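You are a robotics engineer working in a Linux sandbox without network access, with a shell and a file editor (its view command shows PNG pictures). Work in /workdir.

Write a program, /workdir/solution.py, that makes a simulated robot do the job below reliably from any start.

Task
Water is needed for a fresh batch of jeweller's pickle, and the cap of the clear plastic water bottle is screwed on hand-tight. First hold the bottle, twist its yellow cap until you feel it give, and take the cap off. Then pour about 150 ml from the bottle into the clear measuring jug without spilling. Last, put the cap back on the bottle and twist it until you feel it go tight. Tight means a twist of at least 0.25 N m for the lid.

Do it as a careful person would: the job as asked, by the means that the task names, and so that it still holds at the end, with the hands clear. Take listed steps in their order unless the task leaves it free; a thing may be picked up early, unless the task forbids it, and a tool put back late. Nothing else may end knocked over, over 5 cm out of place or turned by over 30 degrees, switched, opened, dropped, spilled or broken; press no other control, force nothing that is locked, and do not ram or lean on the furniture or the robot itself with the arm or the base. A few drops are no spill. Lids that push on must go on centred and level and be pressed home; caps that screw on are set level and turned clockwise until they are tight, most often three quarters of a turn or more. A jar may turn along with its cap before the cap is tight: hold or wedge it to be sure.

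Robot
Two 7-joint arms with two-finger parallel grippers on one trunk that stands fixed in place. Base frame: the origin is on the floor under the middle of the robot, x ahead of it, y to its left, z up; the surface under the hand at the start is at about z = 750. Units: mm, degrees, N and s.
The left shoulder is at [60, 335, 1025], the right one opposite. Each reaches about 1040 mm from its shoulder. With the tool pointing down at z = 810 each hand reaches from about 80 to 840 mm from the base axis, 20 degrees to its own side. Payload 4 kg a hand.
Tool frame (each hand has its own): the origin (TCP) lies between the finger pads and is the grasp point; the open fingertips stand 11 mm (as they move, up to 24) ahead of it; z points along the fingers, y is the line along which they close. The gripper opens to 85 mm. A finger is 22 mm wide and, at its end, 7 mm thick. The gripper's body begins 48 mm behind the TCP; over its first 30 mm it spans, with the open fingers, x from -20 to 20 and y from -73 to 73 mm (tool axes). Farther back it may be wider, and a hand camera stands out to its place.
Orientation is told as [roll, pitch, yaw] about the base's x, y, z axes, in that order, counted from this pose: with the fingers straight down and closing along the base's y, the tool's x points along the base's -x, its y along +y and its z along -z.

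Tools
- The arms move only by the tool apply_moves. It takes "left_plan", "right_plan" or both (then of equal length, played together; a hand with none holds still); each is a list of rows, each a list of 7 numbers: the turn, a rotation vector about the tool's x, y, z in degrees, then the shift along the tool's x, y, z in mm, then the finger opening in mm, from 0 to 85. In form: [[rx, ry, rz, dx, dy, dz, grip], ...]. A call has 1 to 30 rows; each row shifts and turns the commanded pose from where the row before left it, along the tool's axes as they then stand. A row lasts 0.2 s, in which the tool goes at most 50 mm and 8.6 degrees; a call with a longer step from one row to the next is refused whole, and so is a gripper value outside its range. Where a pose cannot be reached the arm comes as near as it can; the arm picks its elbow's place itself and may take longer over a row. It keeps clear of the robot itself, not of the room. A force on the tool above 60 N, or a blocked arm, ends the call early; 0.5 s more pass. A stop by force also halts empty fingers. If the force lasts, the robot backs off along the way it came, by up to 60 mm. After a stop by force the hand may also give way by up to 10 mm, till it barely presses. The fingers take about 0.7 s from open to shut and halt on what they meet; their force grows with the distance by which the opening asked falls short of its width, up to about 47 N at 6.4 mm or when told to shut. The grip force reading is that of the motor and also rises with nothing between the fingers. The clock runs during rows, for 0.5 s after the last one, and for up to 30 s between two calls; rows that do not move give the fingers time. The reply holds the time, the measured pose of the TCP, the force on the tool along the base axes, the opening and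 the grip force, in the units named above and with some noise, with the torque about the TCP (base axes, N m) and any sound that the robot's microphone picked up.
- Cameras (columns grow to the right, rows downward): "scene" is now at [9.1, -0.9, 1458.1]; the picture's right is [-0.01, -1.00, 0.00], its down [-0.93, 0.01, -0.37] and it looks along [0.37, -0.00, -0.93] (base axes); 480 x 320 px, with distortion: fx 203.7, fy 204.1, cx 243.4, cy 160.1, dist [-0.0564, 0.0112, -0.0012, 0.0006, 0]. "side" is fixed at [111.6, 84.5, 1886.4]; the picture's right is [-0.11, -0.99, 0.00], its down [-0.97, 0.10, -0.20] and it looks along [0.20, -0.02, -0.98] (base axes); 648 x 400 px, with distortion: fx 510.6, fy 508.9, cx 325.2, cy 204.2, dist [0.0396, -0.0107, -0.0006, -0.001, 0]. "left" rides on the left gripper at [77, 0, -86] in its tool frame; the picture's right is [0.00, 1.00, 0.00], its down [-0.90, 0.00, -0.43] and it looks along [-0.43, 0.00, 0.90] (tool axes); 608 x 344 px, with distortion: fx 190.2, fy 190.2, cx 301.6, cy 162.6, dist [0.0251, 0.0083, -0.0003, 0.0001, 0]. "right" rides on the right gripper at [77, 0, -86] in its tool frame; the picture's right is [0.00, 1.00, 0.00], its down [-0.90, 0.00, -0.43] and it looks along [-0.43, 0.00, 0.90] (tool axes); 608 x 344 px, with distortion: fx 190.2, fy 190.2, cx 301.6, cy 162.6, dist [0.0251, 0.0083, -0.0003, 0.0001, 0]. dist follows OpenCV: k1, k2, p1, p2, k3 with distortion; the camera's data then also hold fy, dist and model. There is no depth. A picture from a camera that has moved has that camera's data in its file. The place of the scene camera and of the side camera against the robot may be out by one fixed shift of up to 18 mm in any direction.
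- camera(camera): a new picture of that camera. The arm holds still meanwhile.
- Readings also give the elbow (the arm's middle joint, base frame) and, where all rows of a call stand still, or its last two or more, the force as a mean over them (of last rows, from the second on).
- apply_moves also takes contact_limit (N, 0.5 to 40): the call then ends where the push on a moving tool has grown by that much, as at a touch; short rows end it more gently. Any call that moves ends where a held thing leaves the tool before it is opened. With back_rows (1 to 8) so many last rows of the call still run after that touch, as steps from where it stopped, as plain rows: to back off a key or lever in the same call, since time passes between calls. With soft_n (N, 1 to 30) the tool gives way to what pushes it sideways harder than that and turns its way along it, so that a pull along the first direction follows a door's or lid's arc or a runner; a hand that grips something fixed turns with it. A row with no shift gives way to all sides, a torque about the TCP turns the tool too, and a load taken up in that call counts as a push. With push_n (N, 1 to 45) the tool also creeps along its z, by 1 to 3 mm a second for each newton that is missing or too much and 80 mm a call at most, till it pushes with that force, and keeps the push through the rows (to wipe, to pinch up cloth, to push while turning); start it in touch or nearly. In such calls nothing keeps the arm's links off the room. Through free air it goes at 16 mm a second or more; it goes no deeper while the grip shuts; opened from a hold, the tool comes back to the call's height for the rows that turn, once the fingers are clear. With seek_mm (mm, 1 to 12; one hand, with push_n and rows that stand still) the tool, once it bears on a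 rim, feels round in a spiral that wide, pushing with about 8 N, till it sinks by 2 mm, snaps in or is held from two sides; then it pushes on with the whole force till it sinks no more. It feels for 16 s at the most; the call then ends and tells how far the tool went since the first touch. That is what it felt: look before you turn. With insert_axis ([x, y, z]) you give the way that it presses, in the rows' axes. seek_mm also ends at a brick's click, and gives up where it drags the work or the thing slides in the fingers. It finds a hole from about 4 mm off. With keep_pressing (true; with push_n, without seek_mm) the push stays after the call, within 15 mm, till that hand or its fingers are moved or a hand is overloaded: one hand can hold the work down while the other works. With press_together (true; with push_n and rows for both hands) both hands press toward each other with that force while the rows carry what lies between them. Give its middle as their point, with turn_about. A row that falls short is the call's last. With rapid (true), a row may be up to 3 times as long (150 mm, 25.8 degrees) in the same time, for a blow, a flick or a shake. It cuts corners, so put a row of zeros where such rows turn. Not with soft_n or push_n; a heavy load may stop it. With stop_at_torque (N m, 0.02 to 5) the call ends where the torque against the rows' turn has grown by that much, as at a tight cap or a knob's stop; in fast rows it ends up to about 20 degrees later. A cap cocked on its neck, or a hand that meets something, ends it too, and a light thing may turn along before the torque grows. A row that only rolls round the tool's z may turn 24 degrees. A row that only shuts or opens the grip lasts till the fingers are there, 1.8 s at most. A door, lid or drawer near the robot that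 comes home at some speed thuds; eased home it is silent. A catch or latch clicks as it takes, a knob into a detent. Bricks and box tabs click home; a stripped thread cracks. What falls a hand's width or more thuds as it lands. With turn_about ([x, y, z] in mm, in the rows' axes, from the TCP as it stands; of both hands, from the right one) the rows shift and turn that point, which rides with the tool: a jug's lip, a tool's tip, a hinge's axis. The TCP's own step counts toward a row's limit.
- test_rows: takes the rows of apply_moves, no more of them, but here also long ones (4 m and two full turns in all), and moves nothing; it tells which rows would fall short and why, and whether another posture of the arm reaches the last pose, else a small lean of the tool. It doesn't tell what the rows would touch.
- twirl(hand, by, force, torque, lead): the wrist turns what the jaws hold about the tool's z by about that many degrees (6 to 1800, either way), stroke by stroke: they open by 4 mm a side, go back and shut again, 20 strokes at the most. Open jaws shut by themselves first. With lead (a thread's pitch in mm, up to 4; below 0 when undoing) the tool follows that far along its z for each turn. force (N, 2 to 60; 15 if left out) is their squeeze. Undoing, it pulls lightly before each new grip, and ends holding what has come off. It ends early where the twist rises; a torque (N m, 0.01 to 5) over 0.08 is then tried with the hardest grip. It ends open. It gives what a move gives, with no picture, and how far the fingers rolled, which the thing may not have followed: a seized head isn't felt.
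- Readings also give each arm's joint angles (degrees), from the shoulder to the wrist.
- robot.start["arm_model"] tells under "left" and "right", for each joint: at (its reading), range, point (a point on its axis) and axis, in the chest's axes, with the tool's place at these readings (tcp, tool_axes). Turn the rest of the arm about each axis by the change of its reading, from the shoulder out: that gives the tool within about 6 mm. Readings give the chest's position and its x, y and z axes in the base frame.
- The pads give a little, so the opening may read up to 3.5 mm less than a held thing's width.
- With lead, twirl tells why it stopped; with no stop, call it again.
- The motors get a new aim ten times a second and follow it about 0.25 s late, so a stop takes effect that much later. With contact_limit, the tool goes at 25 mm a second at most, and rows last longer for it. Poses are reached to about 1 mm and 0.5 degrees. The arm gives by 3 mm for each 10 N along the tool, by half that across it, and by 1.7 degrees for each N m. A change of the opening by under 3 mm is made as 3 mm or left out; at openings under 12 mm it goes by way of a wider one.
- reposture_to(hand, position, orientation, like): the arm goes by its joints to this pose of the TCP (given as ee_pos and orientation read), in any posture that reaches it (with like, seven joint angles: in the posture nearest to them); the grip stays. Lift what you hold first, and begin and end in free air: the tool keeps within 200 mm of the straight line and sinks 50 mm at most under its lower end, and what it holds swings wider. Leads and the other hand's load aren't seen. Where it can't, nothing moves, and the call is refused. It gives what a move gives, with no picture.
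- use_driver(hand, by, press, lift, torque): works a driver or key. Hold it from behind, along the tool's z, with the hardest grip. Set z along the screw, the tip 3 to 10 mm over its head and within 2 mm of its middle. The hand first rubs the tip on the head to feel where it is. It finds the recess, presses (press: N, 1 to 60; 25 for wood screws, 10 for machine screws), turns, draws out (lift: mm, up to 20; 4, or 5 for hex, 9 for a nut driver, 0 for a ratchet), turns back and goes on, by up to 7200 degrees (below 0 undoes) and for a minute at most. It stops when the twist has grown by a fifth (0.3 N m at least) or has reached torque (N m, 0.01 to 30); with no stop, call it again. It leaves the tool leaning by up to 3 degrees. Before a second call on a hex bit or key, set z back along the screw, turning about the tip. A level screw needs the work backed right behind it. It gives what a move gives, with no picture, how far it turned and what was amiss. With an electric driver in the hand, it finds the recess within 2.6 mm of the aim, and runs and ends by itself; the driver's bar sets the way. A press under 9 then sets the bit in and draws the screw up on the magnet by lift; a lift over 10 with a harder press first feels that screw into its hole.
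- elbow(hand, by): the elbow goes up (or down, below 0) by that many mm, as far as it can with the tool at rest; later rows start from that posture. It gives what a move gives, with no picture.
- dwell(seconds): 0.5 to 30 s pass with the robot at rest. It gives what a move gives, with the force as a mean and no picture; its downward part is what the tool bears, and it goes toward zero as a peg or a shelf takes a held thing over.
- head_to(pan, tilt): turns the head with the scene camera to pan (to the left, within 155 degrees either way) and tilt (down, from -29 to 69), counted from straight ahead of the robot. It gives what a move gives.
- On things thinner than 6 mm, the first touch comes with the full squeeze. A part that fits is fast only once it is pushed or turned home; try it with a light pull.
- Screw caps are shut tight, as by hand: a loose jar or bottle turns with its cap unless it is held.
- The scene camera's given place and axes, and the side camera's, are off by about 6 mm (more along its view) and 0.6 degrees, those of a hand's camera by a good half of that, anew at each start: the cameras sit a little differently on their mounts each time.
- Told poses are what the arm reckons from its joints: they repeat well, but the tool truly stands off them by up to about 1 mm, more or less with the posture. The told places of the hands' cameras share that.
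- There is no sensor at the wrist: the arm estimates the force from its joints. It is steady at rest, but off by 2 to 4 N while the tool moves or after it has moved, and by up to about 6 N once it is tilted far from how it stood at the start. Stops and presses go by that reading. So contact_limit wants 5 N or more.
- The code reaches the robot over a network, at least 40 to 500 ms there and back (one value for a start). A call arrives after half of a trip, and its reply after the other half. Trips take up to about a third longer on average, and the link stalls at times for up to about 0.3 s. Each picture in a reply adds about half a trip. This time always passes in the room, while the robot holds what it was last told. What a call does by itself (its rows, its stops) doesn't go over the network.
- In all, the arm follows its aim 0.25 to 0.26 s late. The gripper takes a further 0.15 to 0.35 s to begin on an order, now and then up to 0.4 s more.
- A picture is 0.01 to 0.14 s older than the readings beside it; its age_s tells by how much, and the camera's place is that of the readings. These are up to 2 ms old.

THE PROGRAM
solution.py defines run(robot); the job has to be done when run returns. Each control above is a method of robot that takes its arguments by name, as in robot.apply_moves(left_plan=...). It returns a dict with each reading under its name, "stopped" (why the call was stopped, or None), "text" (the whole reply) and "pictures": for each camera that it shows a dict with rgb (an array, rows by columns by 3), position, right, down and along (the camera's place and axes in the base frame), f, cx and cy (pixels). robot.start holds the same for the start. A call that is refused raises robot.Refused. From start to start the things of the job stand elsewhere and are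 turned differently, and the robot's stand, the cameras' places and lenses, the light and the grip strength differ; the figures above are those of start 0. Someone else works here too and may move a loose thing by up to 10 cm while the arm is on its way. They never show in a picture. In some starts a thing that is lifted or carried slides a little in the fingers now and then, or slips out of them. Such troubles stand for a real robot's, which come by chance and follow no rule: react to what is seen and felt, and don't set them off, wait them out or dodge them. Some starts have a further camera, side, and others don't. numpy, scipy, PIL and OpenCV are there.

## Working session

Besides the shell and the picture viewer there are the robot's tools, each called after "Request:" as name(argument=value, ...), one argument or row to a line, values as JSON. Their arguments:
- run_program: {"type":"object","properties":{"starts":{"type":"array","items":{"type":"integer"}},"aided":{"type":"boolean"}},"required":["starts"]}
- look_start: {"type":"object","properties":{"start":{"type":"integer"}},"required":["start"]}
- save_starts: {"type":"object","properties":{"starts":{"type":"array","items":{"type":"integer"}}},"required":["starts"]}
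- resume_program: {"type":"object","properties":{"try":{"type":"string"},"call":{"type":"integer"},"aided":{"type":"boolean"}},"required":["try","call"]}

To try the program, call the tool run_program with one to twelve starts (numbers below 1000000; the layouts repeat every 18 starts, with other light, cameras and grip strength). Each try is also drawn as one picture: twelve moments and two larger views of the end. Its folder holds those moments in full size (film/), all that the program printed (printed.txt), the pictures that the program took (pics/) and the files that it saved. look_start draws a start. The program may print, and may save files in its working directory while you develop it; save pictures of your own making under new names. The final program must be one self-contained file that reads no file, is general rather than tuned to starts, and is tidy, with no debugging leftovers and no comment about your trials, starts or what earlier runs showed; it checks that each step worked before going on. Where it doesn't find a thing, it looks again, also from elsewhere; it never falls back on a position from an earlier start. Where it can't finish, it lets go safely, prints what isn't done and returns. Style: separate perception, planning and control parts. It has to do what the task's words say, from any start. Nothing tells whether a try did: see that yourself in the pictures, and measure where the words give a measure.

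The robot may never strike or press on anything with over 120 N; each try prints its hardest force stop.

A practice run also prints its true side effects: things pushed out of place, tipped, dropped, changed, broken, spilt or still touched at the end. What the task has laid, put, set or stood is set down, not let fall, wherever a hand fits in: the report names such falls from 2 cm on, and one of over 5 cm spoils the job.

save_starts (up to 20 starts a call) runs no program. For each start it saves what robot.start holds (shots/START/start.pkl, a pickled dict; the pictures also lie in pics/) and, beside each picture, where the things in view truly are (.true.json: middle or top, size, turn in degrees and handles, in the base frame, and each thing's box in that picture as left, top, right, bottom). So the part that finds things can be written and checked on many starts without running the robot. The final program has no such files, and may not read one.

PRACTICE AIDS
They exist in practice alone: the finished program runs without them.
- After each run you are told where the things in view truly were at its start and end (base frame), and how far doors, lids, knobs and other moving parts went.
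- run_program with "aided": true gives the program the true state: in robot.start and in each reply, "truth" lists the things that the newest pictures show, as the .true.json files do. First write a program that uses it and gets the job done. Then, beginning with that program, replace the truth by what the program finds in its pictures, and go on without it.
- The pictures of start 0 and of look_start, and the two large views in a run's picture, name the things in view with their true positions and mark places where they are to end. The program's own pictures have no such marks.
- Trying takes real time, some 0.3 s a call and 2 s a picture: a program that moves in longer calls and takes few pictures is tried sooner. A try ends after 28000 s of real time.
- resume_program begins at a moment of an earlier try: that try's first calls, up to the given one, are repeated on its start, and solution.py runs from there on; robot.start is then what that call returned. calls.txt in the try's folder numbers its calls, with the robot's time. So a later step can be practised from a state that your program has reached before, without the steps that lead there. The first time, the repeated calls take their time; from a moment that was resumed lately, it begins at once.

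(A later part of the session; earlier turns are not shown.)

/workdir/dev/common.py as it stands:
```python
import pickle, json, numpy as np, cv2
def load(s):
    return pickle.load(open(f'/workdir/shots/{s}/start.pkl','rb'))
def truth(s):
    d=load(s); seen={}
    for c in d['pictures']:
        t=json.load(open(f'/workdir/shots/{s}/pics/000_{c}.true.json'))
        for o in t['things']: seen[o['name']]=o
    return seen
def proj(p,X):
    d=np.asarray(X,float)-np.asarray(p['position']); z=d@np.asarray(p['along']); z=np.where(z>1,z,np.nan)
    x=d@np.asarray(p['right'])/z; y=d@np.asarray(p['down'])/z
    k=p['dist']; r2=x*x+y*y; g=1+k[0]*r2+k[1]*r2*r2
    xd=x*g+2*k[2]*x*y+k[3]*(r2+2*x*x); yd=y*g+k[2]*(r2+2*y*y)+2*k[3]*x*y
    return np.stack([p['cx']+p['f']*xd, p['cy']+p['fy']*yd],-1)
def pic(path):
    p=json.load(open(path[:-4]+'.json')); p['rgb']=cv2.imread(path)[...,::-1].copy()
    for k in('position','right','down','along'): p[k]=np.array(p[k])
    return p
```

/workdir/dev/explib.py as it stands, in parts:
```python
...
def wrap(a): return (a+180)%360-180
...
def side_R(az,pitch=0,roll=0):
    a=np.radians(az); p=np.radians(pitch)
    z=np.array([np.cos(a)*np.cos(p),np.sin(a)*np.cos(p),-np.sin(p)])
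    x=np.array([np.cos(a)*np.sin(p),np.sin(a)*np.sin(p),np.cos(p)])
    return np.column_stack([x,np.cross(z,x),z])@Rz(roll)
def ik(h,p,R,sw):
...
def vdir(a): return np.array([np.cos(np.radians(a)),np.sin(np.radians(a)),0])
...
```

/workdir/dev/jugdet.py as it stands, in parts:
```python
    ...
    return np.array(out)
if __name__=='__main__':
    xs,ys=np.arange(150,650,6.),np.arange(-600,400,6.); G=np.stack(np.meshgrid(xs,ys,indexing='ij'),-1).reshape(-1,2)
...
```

```bash
cd /workdir/dev; python3 - <<'E'
from common import *
from explib import *
seen={}
for s in range(36):
    t=truth(s)
    for k,o in t.items():
        if 'size' in o and 'lilac case' in t and k not in('water bottle','lid','measuring jug','butane can','ring cone'):
            seen[k]=(np.array(o['centre'])-np.array(t['lilac case']['centre'])*[1,1,0],o['size'],o['yaw'])
for k,v in seen.items(): print(k,*v)
def flip(q): q=q.copy(); q[4]=wrap(q[4]+180); q[5]=-q[5]; q[6]=wrap(q[6]+180); return q
def margin(q): return min(145-q[3],117-abs(q[5]),126-abs(q[1]))
for s in range(18):
    t=truth(s); b=np.array(t['water bottle']['centre']); J=np.array(t['measuring jug']['centre']); g=np.array([b[0],b[1],858.])
    out=''
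    for az in range(-30,-140,-5):
        R=side_R(az,15); qs=[ik('left',g-k*vdir(az)+[0,0,z],R,0) for k,z in((0,0),(90,0),(0,60))]
        if all(q is not None and margin(q)>5 for q in qs): out='az %d q %s'%(az,np.round(flip(qs[0])).astype(int)); break
    for azp,dl in((-90,60),(-90,-60)):
        psi=azp+dl; Q=Rot.from_rotvec(np.cross([0,0,1],vdir(psi))*82,degrees=True).as_matrix()
        L=np.array([0,0,105])+12*vdir(psi); lip=np.array([J[0],J[1],950])-15*vdir(psi)
        q=ik('left',lip-Q@L,Q@side_R(azp,15),0); q0=ik('left',lip-L+[0,0,170],side_R(azp,15),0)
        out+=' | '+(str(np.round(flip(q)).astype(int)[3:]) if q is not None else 'X')+(str(np.round(flip(q0)).astype(int)[3:]) if q0 is not None else 'X')
    print(s,out)
E
```

```text
steel heat shield [  18. -149.  785.] [46.0, 135.0, 70.0] 90.0
quench bowl [  34. -279.  773.] [104.0, 101.0, 46.0] 90.0
flux brush [ -38. -392.  753.] [162.0, 7.0, 7.0] 94.0
third hand stand [ 119. -175.  781.] [62.0, 62.0, 62.0] 90.0
lilac case [  0.   0. 784.] [249.0, 136.0, 68.0] 90.0
flux dish [  48. -403.  760.] [74.0, 72.0, 21.0] 90.0
butane blowtorch [143. 156. 821.] [93.0, 62.0, 143.0] 90.0
brush pot [ -11. -534.  792.] [58.0, 58.0, 85.0] 90.0
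0 az -65 q [-42  59   0 136 102 -71  16] | [  92  116  -72 -137][115  61 -58 -26] | [114  -7 -27  94][108  67 -58 -32]
1 az -115 q [ -9  59   0 135 121 -68  12] | [ 101  112  -67 -133][123  53 -59 -20] | [120 -16 -32  98][117  60 -58 -26]
2 az -100 q [ 11  59   0 135  85 -76  15] | [  90  108  -63 -142][112  43 -50 -22] | [107 -40 -27 116][107  51 -50 -27]
3 az -105 q [ -6  58   0 134 108 -71  12] | [ 110  110  -66 -127][131  52 -62 -16] | [129 -16 -37  97][125  59 -62 -21]
4 az -105 q [-32  59   0 137 132 -63  13] | [ 136  120  -67 -108][156  75 -75   0] | [158   5 -57  89][148  80 -74  -7]
5 az -100 q [ -8  59   0 134 104 -71  13] | [ 105  102  -59 -133][125  34 -55 -13] | [118 -42 -34 112][120  42 -54 -18]
6 az -80 q [-56  60   0 138 131 -63  13] | [ 111  117  -71 -124][133  65 -66 -17] | [133   2 -39  89][126  71 -66 -23]
7 az -85 q [-40  60   0 138 120 -66  15] | [ 106  104  -61 -132][126  38 -56 -14] | [120 -36 -34 108][121  46 -56 -19]
8 az -80 q [-56  59   0 137 131 -64  13] | [  81  113  -68 -146][105  53 -50 -29] | [101 -31 -22 112][ 99  60 -50 -35]
9 az -70 q [-40  58   0 134 107 -71  12] | [  93  104  -59 -141][114  35 -49 -17] | [107 -49 -30 121][109  43 -48 -23]
10 az -95 q [-31  59   0 134 123 -68  11] | [  76  109  -61 -152][ 99  39 -41 -24] | [ 91 -63 -24 137][ 94  47 -41 -30]
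11 az -70 q [-13  59   0 136  79 -77  16] | [  90  112  -68 -140][113  52 -54 -25] | [110 -23 -26 105][107  60 -54 -30]
12 az -105 q [ -9  59   0 135 110 -70  13] | [  95  112  -67 -137][117  52 -56 -23] | [114 -21 -28 102][111  59 -55 -28]
13 az -80 q [ -9  59   0 134  86 -76  13] | [ 106  122  -75 -125][128  74 -68 -21] | [131  15 -38  83][120  79 -68 -27]
14 az -55 q [-50  58   0 134 101 -72  12] | [ 116  129  -76 -117][137  87 -73 -16] | [142  30 -46  81][128  89 -74 -22]
15 az -110 q [-21  59   0 137 126 -65  14] | [ 124  111  -66 -118][145  56 -69  -8] | [143 -10 -46  92][138  63 -68 -14]
16 az -60 q [-49  59   0 135 105 -71  13] | [  64  122  -83 -149][ 93  75 -56 -43] | [ 94  15 -16  78][ 84  80 -57 -49]
17 az -70 q [-37  59   0 135 103 -72  13] | [  81  114  -69 -145][106  55 -51 -29] | [102 -27 -22 109][ 99  62 -51 -35]
```

```bash
cd /workdir/dev; cat > wood.py <<'E'
from common import *
def bare(p,seed_xy):
    g=np.log(cv2.GaussianBlur(p['rgb'].astype(np.float32),(0,0),1.2)+6)
    F=np.dstack([g.mean(2),g[...,0]-g[...,1],g[...,1]-g[...,2]])
    uv=proj(p,np.c_[seed_xy,np.full(len(seed_xy),750.)]); H,W=g.shape[:2]
    uv=uv[np.isfinite(uv).all(1)].astype(int); uv=uv[(uv[:,0]>=0)&(uv[:,0]<W)&(uv[:,1]>=0)&(uv[:,1]<H)]
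    if len(uv)<30: return np.zeros((H,W),bool)
    S=F[uv[:,1],uv[:,0]]; S=S[(S[:,1]>0.02)]
    if len(S)<30: return np.zeros((H,W),bool)
    m=np.median(S,0); D=F-m
    col=(D[...,0]>-0.7)&(D[...,0]<0.55)&(abs(D[...,1])<0.10)&(abs(D[...,2]-0.6*D[...,1])<0.06)
    gr=sum((cv2.Sobel(F[...,i],cv2.CV_32F,a,b)/8*w)**2 for i,w in((0,1),(1,3),(2,3)) for a,b in((0,1),(1,0)))**.5
    ok=(col&(gr<0.06)).astype(np.uint8)
    ok=cv2.morphologyEx(ok,cv2.MORPH_OPEN,np.ones((3,3),np.uint8))
    n,lab,st,_=cv2.connectedComponentsWithStats(ok,connectivity=4)
    big=st[:,4]>600; big[0]=False
    return big[lab]
if __name__=='__main__':
    import sys
    xs,ys=np.arange(100,750,5.),np.arange(-700,650,5.); G=np.stack(np.meshgrid(xs,ys,indexing='ij'),-1).reshape(-1,2)
    tiles=[]
    for s in map(int,sys.argv[1:]):
        d=load(s); t=truth(s); b=np.array(t['water bottle']['centre'][:2]); j=np.array(t['measuring jug']['centre'][:2])
        seed=G[(np.linalg.norm(G-b,axis=1)<170)|(np.linalg.norm(G-j,axis=1)<170)]
        out=np.zeros((len(G),3),np.uint8)
        for c in('scene','left','right'):
            p=d['pictures'][c]; m=bare(p,seed).astype(np.uint8)
            for k,z in enumerate((750,810,880)):
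                uv=np.nan_to_num(proj(p,np.c_[G,np.full(len(G),z)]),nan=-9).astype(np.float32).reshape(len(xs),len(ys),2)
                out[:,k]|=cv2.remap(m,uv[...,0],uv[...,1],cv2.INTER_NEAREST).ravel()
        im=(out*255).reshape(len(xs),len(ys),3).copy()
        for k,col in(('water bottle',(0,200,0)),('butane can',(255,0,255)),('ring cone',(255,0,255))):
            if k in t: c=t[k]['centre']; cv2.circle(im,(int((c[1]+700)/5),int((c[0]-100)/5)),6,col,1)
        im=cv2.resize(im[::-1,::-1],None,fx=1.9,fy=1.9,interpolation=cv2.INTER_NEAREST); cv2.putText(im,str(s),(3,15),0,.6,(0,255,0),2); tiles.append(im)
    cv2.imwrite('m0.png',np.vstack([np.hstack(tiles[i:i+3]) for i in range(0,len(tiles),3)]))
E
python3 wood.py 1 4 6 9 10 14 17 27 32 35 16 24
```

```text
(no output)
```

View /workdir/dev/m0.png

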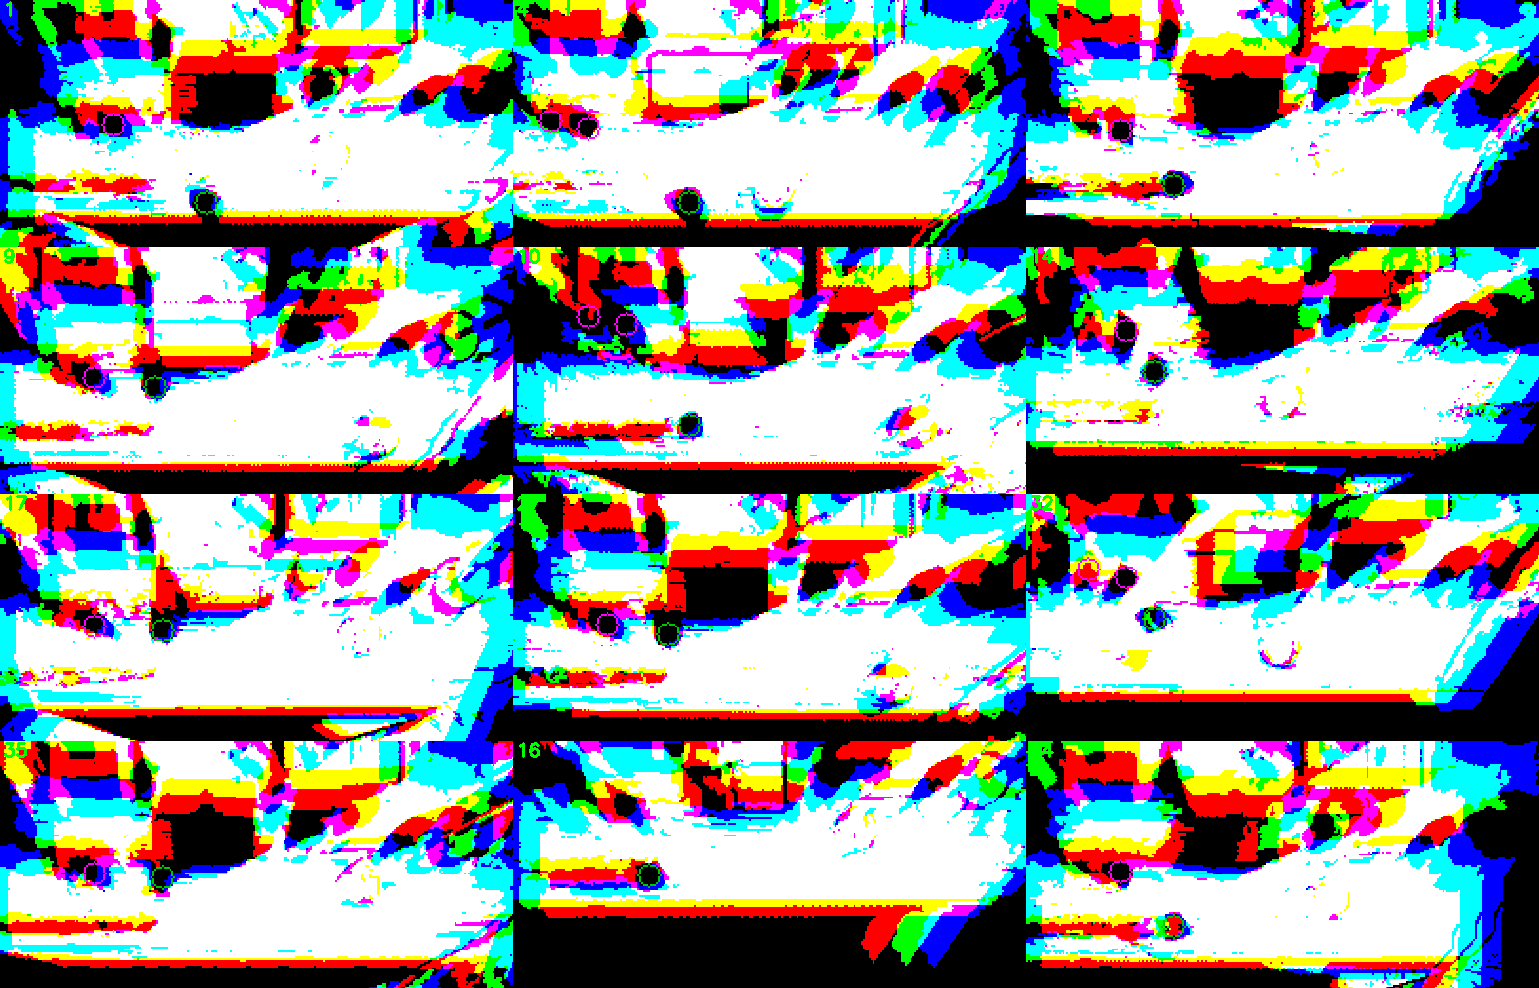

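```bash
cd /workdir/dev; python3 - <<'E'
s=open('wood.py').read()
s=s.replace("col=(D[...,0]>-0.7)&(D[...,0]<0.55)&(abs(D[...,1])<0.10)&(abs(D[...,2]-0.6*D[...,1])<0.06)",
"col=(D[...,0]>-0.9)&(D[...,0]<0.7)&(D[...,1]>-0.14)&(D[...,1]<0.22)&(abs(D[...,2]-0.6*D[...,1])<0.08)")
s=s.replace("gr<0.06","gr<0.05")
s=s.replace("big=st[:,4]>600; big[0]=False","big=np.bincount(lab[uv[:,1],uv[:,0]],minlength=n)>0.12*len(uv); big[0]=False")
s=s.replace("return big[lab]","""keep=big[lab].astype(np.uint8)
    n,lab,st,_=cv2.connectedComponentsWithStats(1-keep,connectivity=8)
    keep[(st[:,4]<60)[lab]]=1
    return keep>0""")
open('wood.py','w').write(s)
E
python3 wood.py 1 4 6 9 10 14 17 27 32 35 16 24
```

```text
(no output)
```

View /workdir/dev/m0.png

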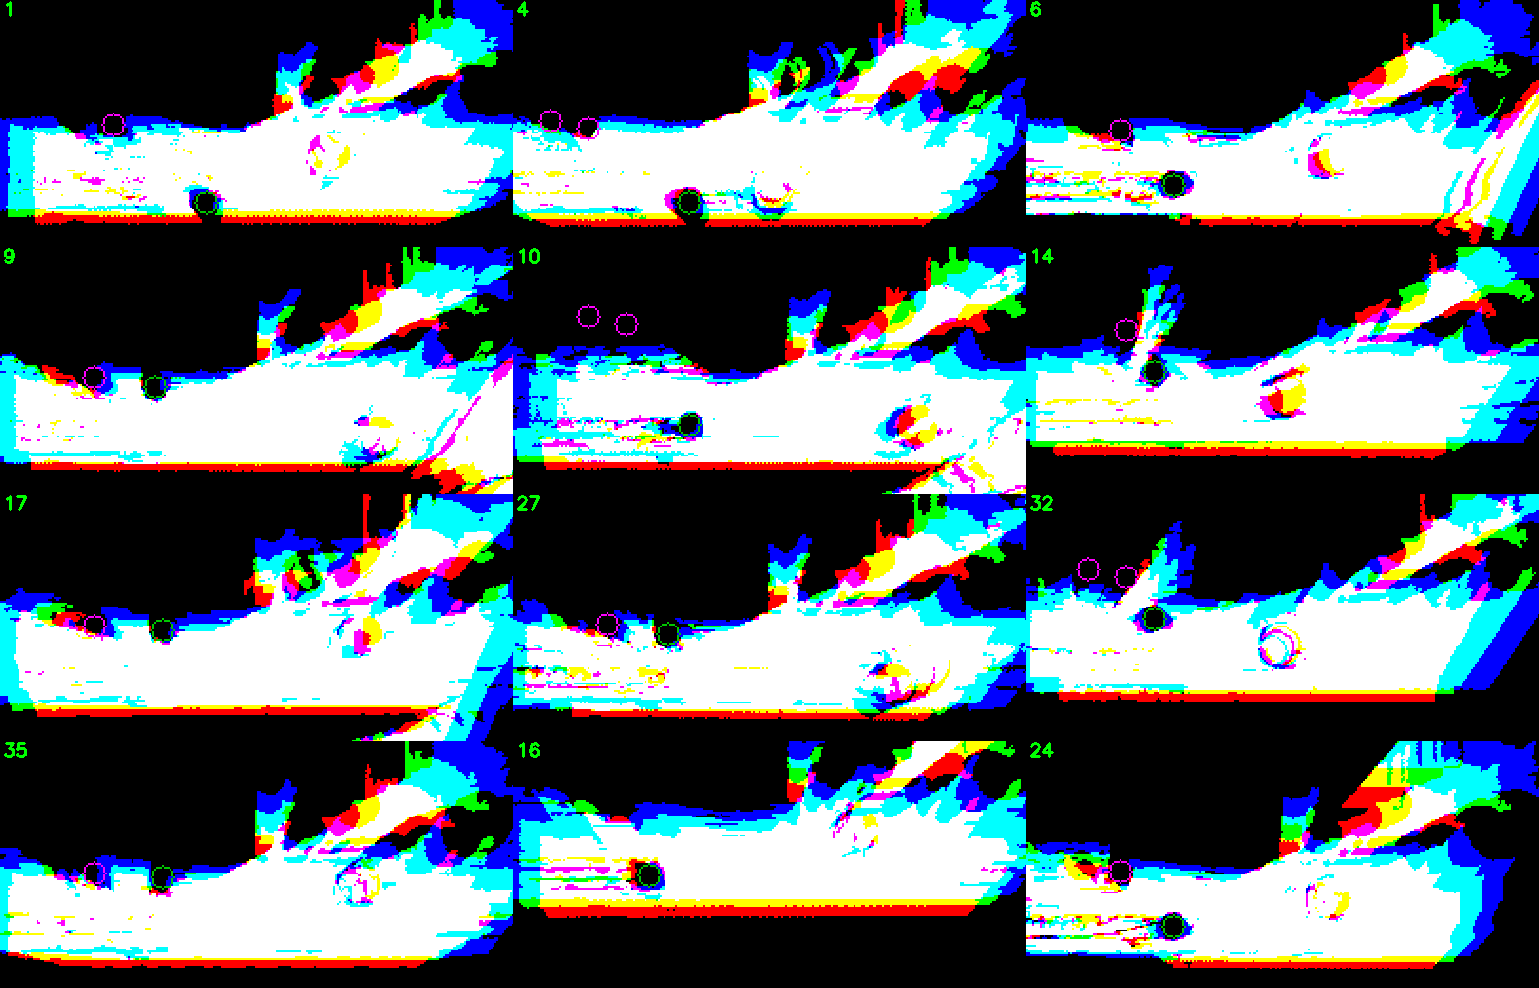

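```bash
cd /workdir/dev; cat > prof.py <<'E'
from common import *
def rect(p,b,sc=4):
    r=np.arange(-40,40,1/sc); z=np.arange(222,-6,-1/sc)+750; Rr,Z=np.meshgrid(r,z)
    v=p['position'][:2]-b; d=np.linalg.norm(v); a0=np.arctan2(v[1],v[0]); a=a0+np.arccos(Rr/d)
    X=np.dstack([b[0]+Rr*np.cos(a),b[1]+Rr*np.sin(a),Z]); uv=np.nan_to_num(proj(p,X),nan=-9).astype(np.float32)
    im=cv2.remap(p['rgb'],uv[...,0],uv[...,1],cv2.INTER_CUBIC); im=np.clip(im*(230/np.percentile(im,98)),0,255).astype(np.uint8)
    for k in range(0,221,10):
        y=int((222-k)*sc); cv2.line(im,(0,y),(14,y),(255,0,0),1); cv2.putText(im,str(k),(0,y-2),0,.35,(255,255,0),1)
        for q in(-30,-20,-10,0,10,20,30): cv2.circle(im,(int((q+40)*sc),y),1,(255,0,0),-1)
    return im
if __name__=='__main__':
    P='/workdir/runs/002_start3/pics/'
    ims=[rect(pic(P+n),np.array([274,76.])) for n in('004_left.png','006_left.png','008_left.png')]
    ims.append(rect(pic('/workdir/runs/006_start3/pics/076_left.png'),np.array([274,75.5])))
    cv2.imwrite('m0.png',np.hstack(ims)[...,::-1])
E
python3 prof.py
```

```text
(no output)
```

View /workdir/dev/m0.png

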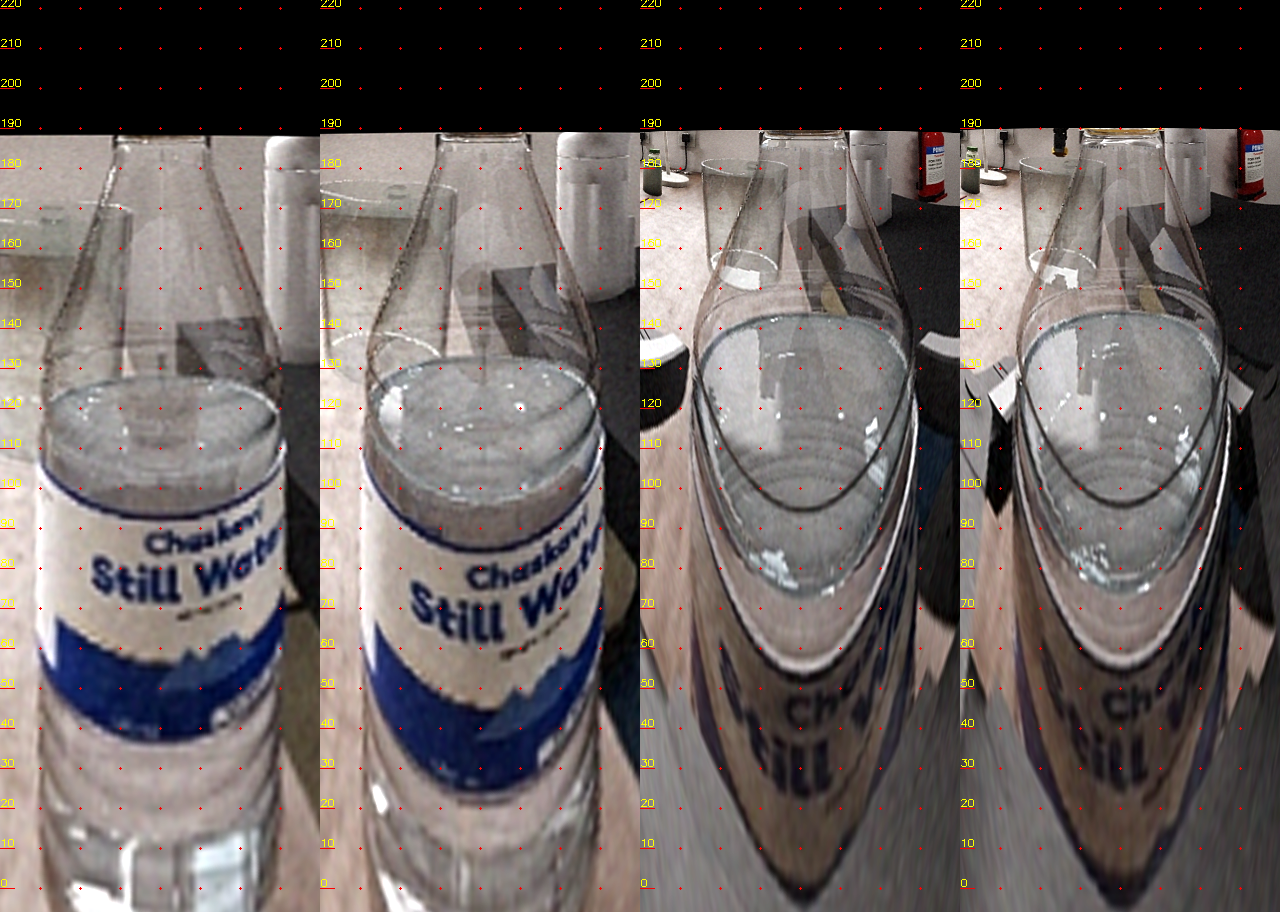

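```bash
cd /workdir/dev; python3 - <<'E'
from common import *
for s in [0,3,9,14,16,27,33,34]:
    d=load(s); t=truth(s); c=np.array(t['lid']['centre']); o=''
    for k in('scene','left','right'):
        p=d['pictures'][k]; im=cv2.GaussianBlur(p['rgb'].astype(np.float32),(0,0),0.7); R,G,B=im.transpose(2,0,1)
        Y=(np.minimum(R,G)-B)/(np.maximum(R,G)+12); m=((Y>0.38)&(G<1.12*R)).astype(np.uint8)
        n,lab,st,ce=cv2.connectedComponentsWithStats(m); uv=proj(p,c)
        o+=' %s:'%k[0]
        for i in range(1,n):
            if st[i,4]>8: o+=' %s%d(%.2f)'%('*' if np.linalg.norm(ce[i]-uv)<9 else '',st[i,4],np.percentile(Y[lab==i],80))
    print(s,o)
P='/workdir/runs/002_start3/pics/'
ims=[cv2.resize(cv2.imread(P+n)[y:y+80,262:342],None,fx=5,fy=5,interpolation=cv2.INTER_CUBIC) for n,y in(('028_right.png',138),('031_right.png',165))]
ims.append(cv2.resize(cv2.imread('/workdir/runs/005_start3/pics/069_right.png')[150:250,252:352],None,fx=4,fy=4,interpolation=cv2.INTER_CUBIC))
cv2.imwrite('m0.png',np.clip(np.hstack(ims)*1.3,0,255).astype(np.uint8))
E
ls ../runs/005_start3/pics | head -4
```

```text
0  s: 76(0.45) *123(0.68) l: *627(0.53) 24(0.46) 21(0.41) r: *637(0.73) 71(0.47)
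3  s: 205(0.47) *168(0.68) l: *407(0.70) 186(0.49) r: *707(0.73) 362(0.48)
9  s: 94(0.45) *149(0.68) l: *336(0.68) 70(0.44) r: *625(0.61) 325(0.44)
14  s: 89(0.45) *94(0.68) l: *271(0.53) 60(0.46) r: *353(0.69) 167(0.49)
16  s: 85(0.46) *175(0.68) l: *174(0.66) 78(0.46) r: 372(0.49)
27  s: 194(0.49) *213(0.73) l: *322(0.71) 81(0.47) r: *640(0.71) 348(0.52)
33  s: 227(0.48) 246(0.72) l: 118(0.47) r: 409(0.51)
34  s: 129(0.47) *180(0.68) l: *292(0.67) 142(0.46) r: *504(0.70) 228(0.48)
066_right.json
066_right.png
069_right.json
069_right.png
```

View /workdir/dev/m0.png

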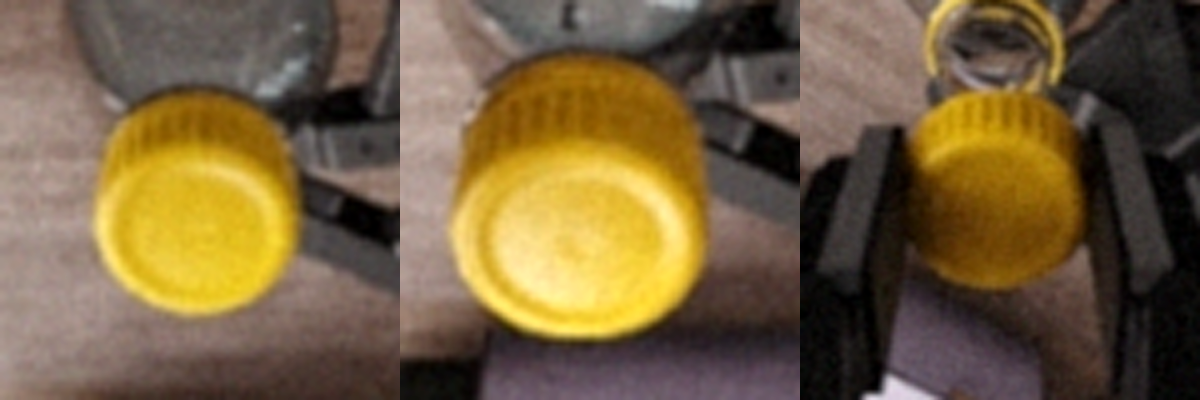

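```bash
cd /workdir; ls -la . dev runs; cat dev/common.py; cat dev/explib.py
```

```text
.:
total 36
drwxr-xr-x  7 agent agent 4096 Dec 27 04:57 .
drwxr-xr-x 22 root  root  4096 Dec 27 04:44 ..
drwxr-xr-x  2 agent agent 4096 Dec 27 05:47 dev
drwxr-xr-x  2 agent agent 4096 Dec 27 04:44 pics
drwxr-xr-x  7 agent agent 4096 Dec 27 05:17 runs
drwxr-xr-x 38 agent agent 4096 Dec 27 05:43 shots
-rw-r--r--  1 agent agent 5819 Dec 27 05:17 solution.py
drwxr-xr-x  3 agent agent 4096 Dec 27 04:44 start0

dev:
total 1784
drwxr-xr-x 2 agent agent    4096 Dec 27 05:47 .
drwxr-xr-x 7 agent agent    4096 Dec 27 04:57 ..
-rw-r--r-- 1 agent agent     873 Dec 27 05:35 common.py
-rw-r--r-- 1 agent agent     981 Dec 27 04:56 e1.py
-rw-r--r-- 1 agent agent     722 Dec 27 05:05 e2.py
-rw-r--r-- 1 agent agent     627 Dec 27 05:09 e3.py
-rw-r--r-- 1 agent agent    1231 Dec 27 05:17 e4.py
-rw-r--r-- 1 agent agent    4588 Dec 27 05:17 explib.py
-rw-r--r-- 1 agent agent    1973 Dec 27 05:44 jugdet.py
-rw-r--r-- 1 agent agent    1684 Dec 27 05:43 jugfit.py
-rw-r--r-- 1 agent agent    1171 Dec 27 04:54 kin.py
-rw-r--r-- 1 agent agent  541422 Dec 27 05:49 m0.png
-rw-r--r-- 1 agent agent 1212864 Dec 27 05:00 m1.png
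-rw-r--r-- 1 agent agent     733 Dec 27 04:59 mont.py
-rw-r--r-- 1 agent agent    1020 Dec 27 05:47 prof.py
-rw-r--r-- 1 agent agent    2246 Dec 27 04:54 srs.py
-rw-r--r-- 1 agent agent    2474 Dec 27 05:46 wood.py

runs:
total 28
drwxr-xr-x 7 agent agent 4096 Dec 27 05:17 .
drwxr-xr-x 7 agent agent 4096 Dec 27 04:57 ..
drwxr-xr-x 4 agent agent 4096 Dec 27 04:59 002_start3
drwxr-xr-x 4 agent agent 4096 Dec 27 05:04 003_start3
drwxr-xr-x 4 agent agent 4096 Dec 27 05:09 004_start3
drwxr-xr-x 4 agent agent 4096 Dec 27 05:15 005_start3
drwxr-xr-x 4 agent agent 4096 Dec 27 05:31 006_start3
import pickle, json, numpy as np, cv2
def load(s):
    return pickle.load(open(f'/workdir/shots/{s}/start.pkl','rb'))
def truth(s):
    d=load(s); seen={}
    for c in d['pictures']:
        t=json.load(open(f'/workdir/shots/{s}/pics/000_{c}.true.json'))
        for o in t['things']: seen[o['name']]=o
    return seen
def proj(p,X):
    d=np.asarray(X,float)-np.asarray(p['position']); z=d@np.asarray(p['along']); z=np.where(z>1,z,np.nan)
    x=d@np.asarray(p['right'])/z; y=d@np.asarray(p['down'])/z
    k=p['dist']; r2=x*x+y*y; g=1+k[0]*r2+k[1]*r2*r2
    xd=x*g+2*k[2]*x*y+k[3]*(r2+2*x*x); yd=y*g+k[2]*(r2+2*y*y)+2*k[3]*x*y
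    return np.stack([p['cx']+p['f']*xd, p['cy']+p['fy']*yd],-1)
def pic(path):
    p=json.load(open(path[:-4]+'.json')); p['rgb']=cv2.imread(path)[...,::-1].copy()
    for k in('position','right','down','along'): p[k]=np.array(p[k])
    return p
import numpy as np, cv2, time, pickle
from scipy.spatial.transform import Rotation as Rot
L1,L2,L3=420.8,314.3,309.5
R0=np.diag([-1.,1,-1])
def Rz(a): a=np.radians(a); c,s=np.cos(a),np.sin(a); return np.array([[c,-s,0],[s,c,0],[0,0,1]])
def Ry(a): a=np.radians(a); c,s=np.cos(a),np.sin(a); return np.array([[c,0,s],[0,1,0],[-s,0,c]])
def Rx(a): a=np.radians(a); c,s=np.cos(a),np.sin(a); return np.array([[1,0,0],[0,c,-s],[0,s,c]])
def wrap(a): return (a+180)%360-180
def from_rpy(o): return Rz(o[2])@Ry(o[1])@Rx(o[0])@R0
def to_rpy(R): return Rot.from_matrix(R@R0).as_euler('xyz',degrees=True).tolist()
def side_R(az,pitch=0,roll=0):
    a=np.radians(az); p=np.radians(pitch)
    z=np.array([np.cos(a)*np.cos(p),np.sin(a)*np.cos(p),-np.sin(p)])
    x=np.array([np.cos(a)*np.sin(p),np.sin(a)*np.sin(p),np.cos(p)])
    return np.column_stack([x,np.cross(z,x),z])@Rz(roll)
def ik(h,p,R,sw):
    sg=1 if h=='left' else -1
    S=np.array([60,sg*332,1025.]); W=p-L3*R[:,2]; v=W-S; d=np.linalg.norm(v)
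    c=(d*d-L1*L1-L2*L2)/(2*L1*L2)
    if abs(c)>1: return None
    q4=np.degrees(np.arccos(c)); u=v/d
    a=(L1*L1-L2*L2+d*d)/(2*d); r=np.sqrt(max(L1*L1-a*a,0))
    up=np.array([0,0,1.])-u[2]*u; up/=np.linalg.norm(up); sd=np.cross(u,up)
    E=S+a*u+r*(np.cos(np.radians(sw))*up+np.sin(np.radians(sw))*sd)
    e=(E-S)/L1; f=(W-E)/L2
    a1=np.degrees(np.arctan2(e[1],e[0])); a2=np.degrees(np.arccos(e[2]))
    R2=Rz(a1)@Ry(a2); g=R2.T@f; a3=np.degrees(np.arctan2(g[1],g[0]))
    R4=R2@Rz(a3)@Ry(q4); M=R4.T@R@Rz(180)
    a6=np.degrees(np.arccos(M[2,2])); a5=np.degrees(np.arctan2(M[1,2],M[0,2])); a7=np.degrees(np.arctan2(M[2,1],-M[2,0]))
    return np.array([-sg*a1,a2,sg*a3,q4,sg*a5,a6,sg*a7])
class Ctl:
    showq=False
    def __init__(s,robot):
        s.r=robot; s.s=dict(robot.start); s.grip={h:(85. if s.s[h+'_grip_force']<10 else 0.) for h in('left','right')}; s.n=0; s.truth={}
        s.upd(robot.start,'start')
    def upd(s,rep,tag,h=None):
        s.s.update(rep); s.n+=1
        for o in rep.get('truth',[]) or []: s.truth[o['name']]=o
        if h: 
            f=lambda v:' '.join('%g'%x for x in v); o='left' if h=='right' else 'right'
            print(s.n-1,tag,'t=%.0f'%rep['clock'],'p',f(rep[h+'_ee_pos']),'o',f(rep[h+'_orientation']),'F',f(rep[h+'_contact_force']),'M',f(rep[h+'_moment']),'w',rep[h+'_width'],*(['q',f(np.round(rep[h+'_joint angles']))] if s.showq else ['|',f(rep[o+'_contact_force']),'M',f(rep[o+'_moment'])]))
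            ex=[l for l in rep['text'].split('\n') if l.split(':')[0] not in rep and 'joints allow' not in l]
            if ex or rep.get('stopped'): print('    >>',ex or rep.get('stopped'))
        return rep
    def pose(s,h): return np.array(s.s[h+'_ee_pos'],float),from_rpy(s.s[h+'_orientation'])
    def rows(s,h,rows,tag='rows',**kw):
        s.grip[h]=rows[-1][6]
        return s.upd(s.r.apply_moves(**{h+'_plan':[[float(x) for x in r] for r in rows]},**kw),tag,h)
    def move(s,h,p=None,R=None,v=35,w=6,tag='move',still=0,**kw):
        p0,R0_=s.pose(h); p=p0 if p is None else np.array(p,float); R=R0_ if R is None else R
        rv=Rot.from_matrix(R0_.T@R).as_rotvec(degrees=True)
        n=max(1,int(np.ceil(max(np.linalg.norm(p-p0)/v,np.linalg.norm(rv)/w))))
        rows=[]; Rc=R0_
        for i in range(n):
            rows.append([*(rv/n),*(Rc.T@(p-p0)/n),s.grip[h]]); Rc=Rc@Rot.from_rotvec(rv/n,degrees=True).as_matrix()
        rows+=[[0]*6+[s.grip[h]]]*still
        for i in range(0,len(rows),30):
            rep=s.rows(h,rows[i:i+30],tag,**kw)
            if rep['stopped']: break
        return rep
    def jaw(s,h,g,**kw): return s.rows(h,[[0]*6+[g]],'jaw',**kw)
    def cam(s,c): return s.upd(s.r.camera(camera=c),'cam')['pictures'][c]
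    def dwell(s,h,t=1): return s.upd(s.r.dwell(seconds=t),'dwell',h)
    def repost(s,h,p,R,sw=0):
        q=ik(h,np.array(p,float),R,sw); print('like',np.round(q))
        return s.upd(s.r.reposture_to(hand=h,position=[float(x) for x in p],orientation=to_rpy(R),like=q.tolist()),'repost',h)
def vdir(a): return np.array([np.cos(np.radians(a)),np.sin(np.radians(a)),0])
def look_R(az,tilt):
    # tool leaning by tilt from straight down toward azimuth az, camera on the upper side
    return side_R(az,90-tilt)
def path(c,h,poses,tag='path',still=0,**kw):
    p0,Rc=c.pose(h); rows=[]
    for p,R in poses:
        rows.append([*Rot.from_matrix(Rc.T@R).as_rotvec(degrees=True),*(Rc.T@(p-p0)),c.grip[h]]); p0,Rc=p,R
    rows+=[[0]*6+[c.grip[h]]]*still
    for i in range(0,len(rows),30):
        rep=c.rows(h,rows[i:i+30],tag,**kw)
        if rep['stopped']: break
    return rep
```

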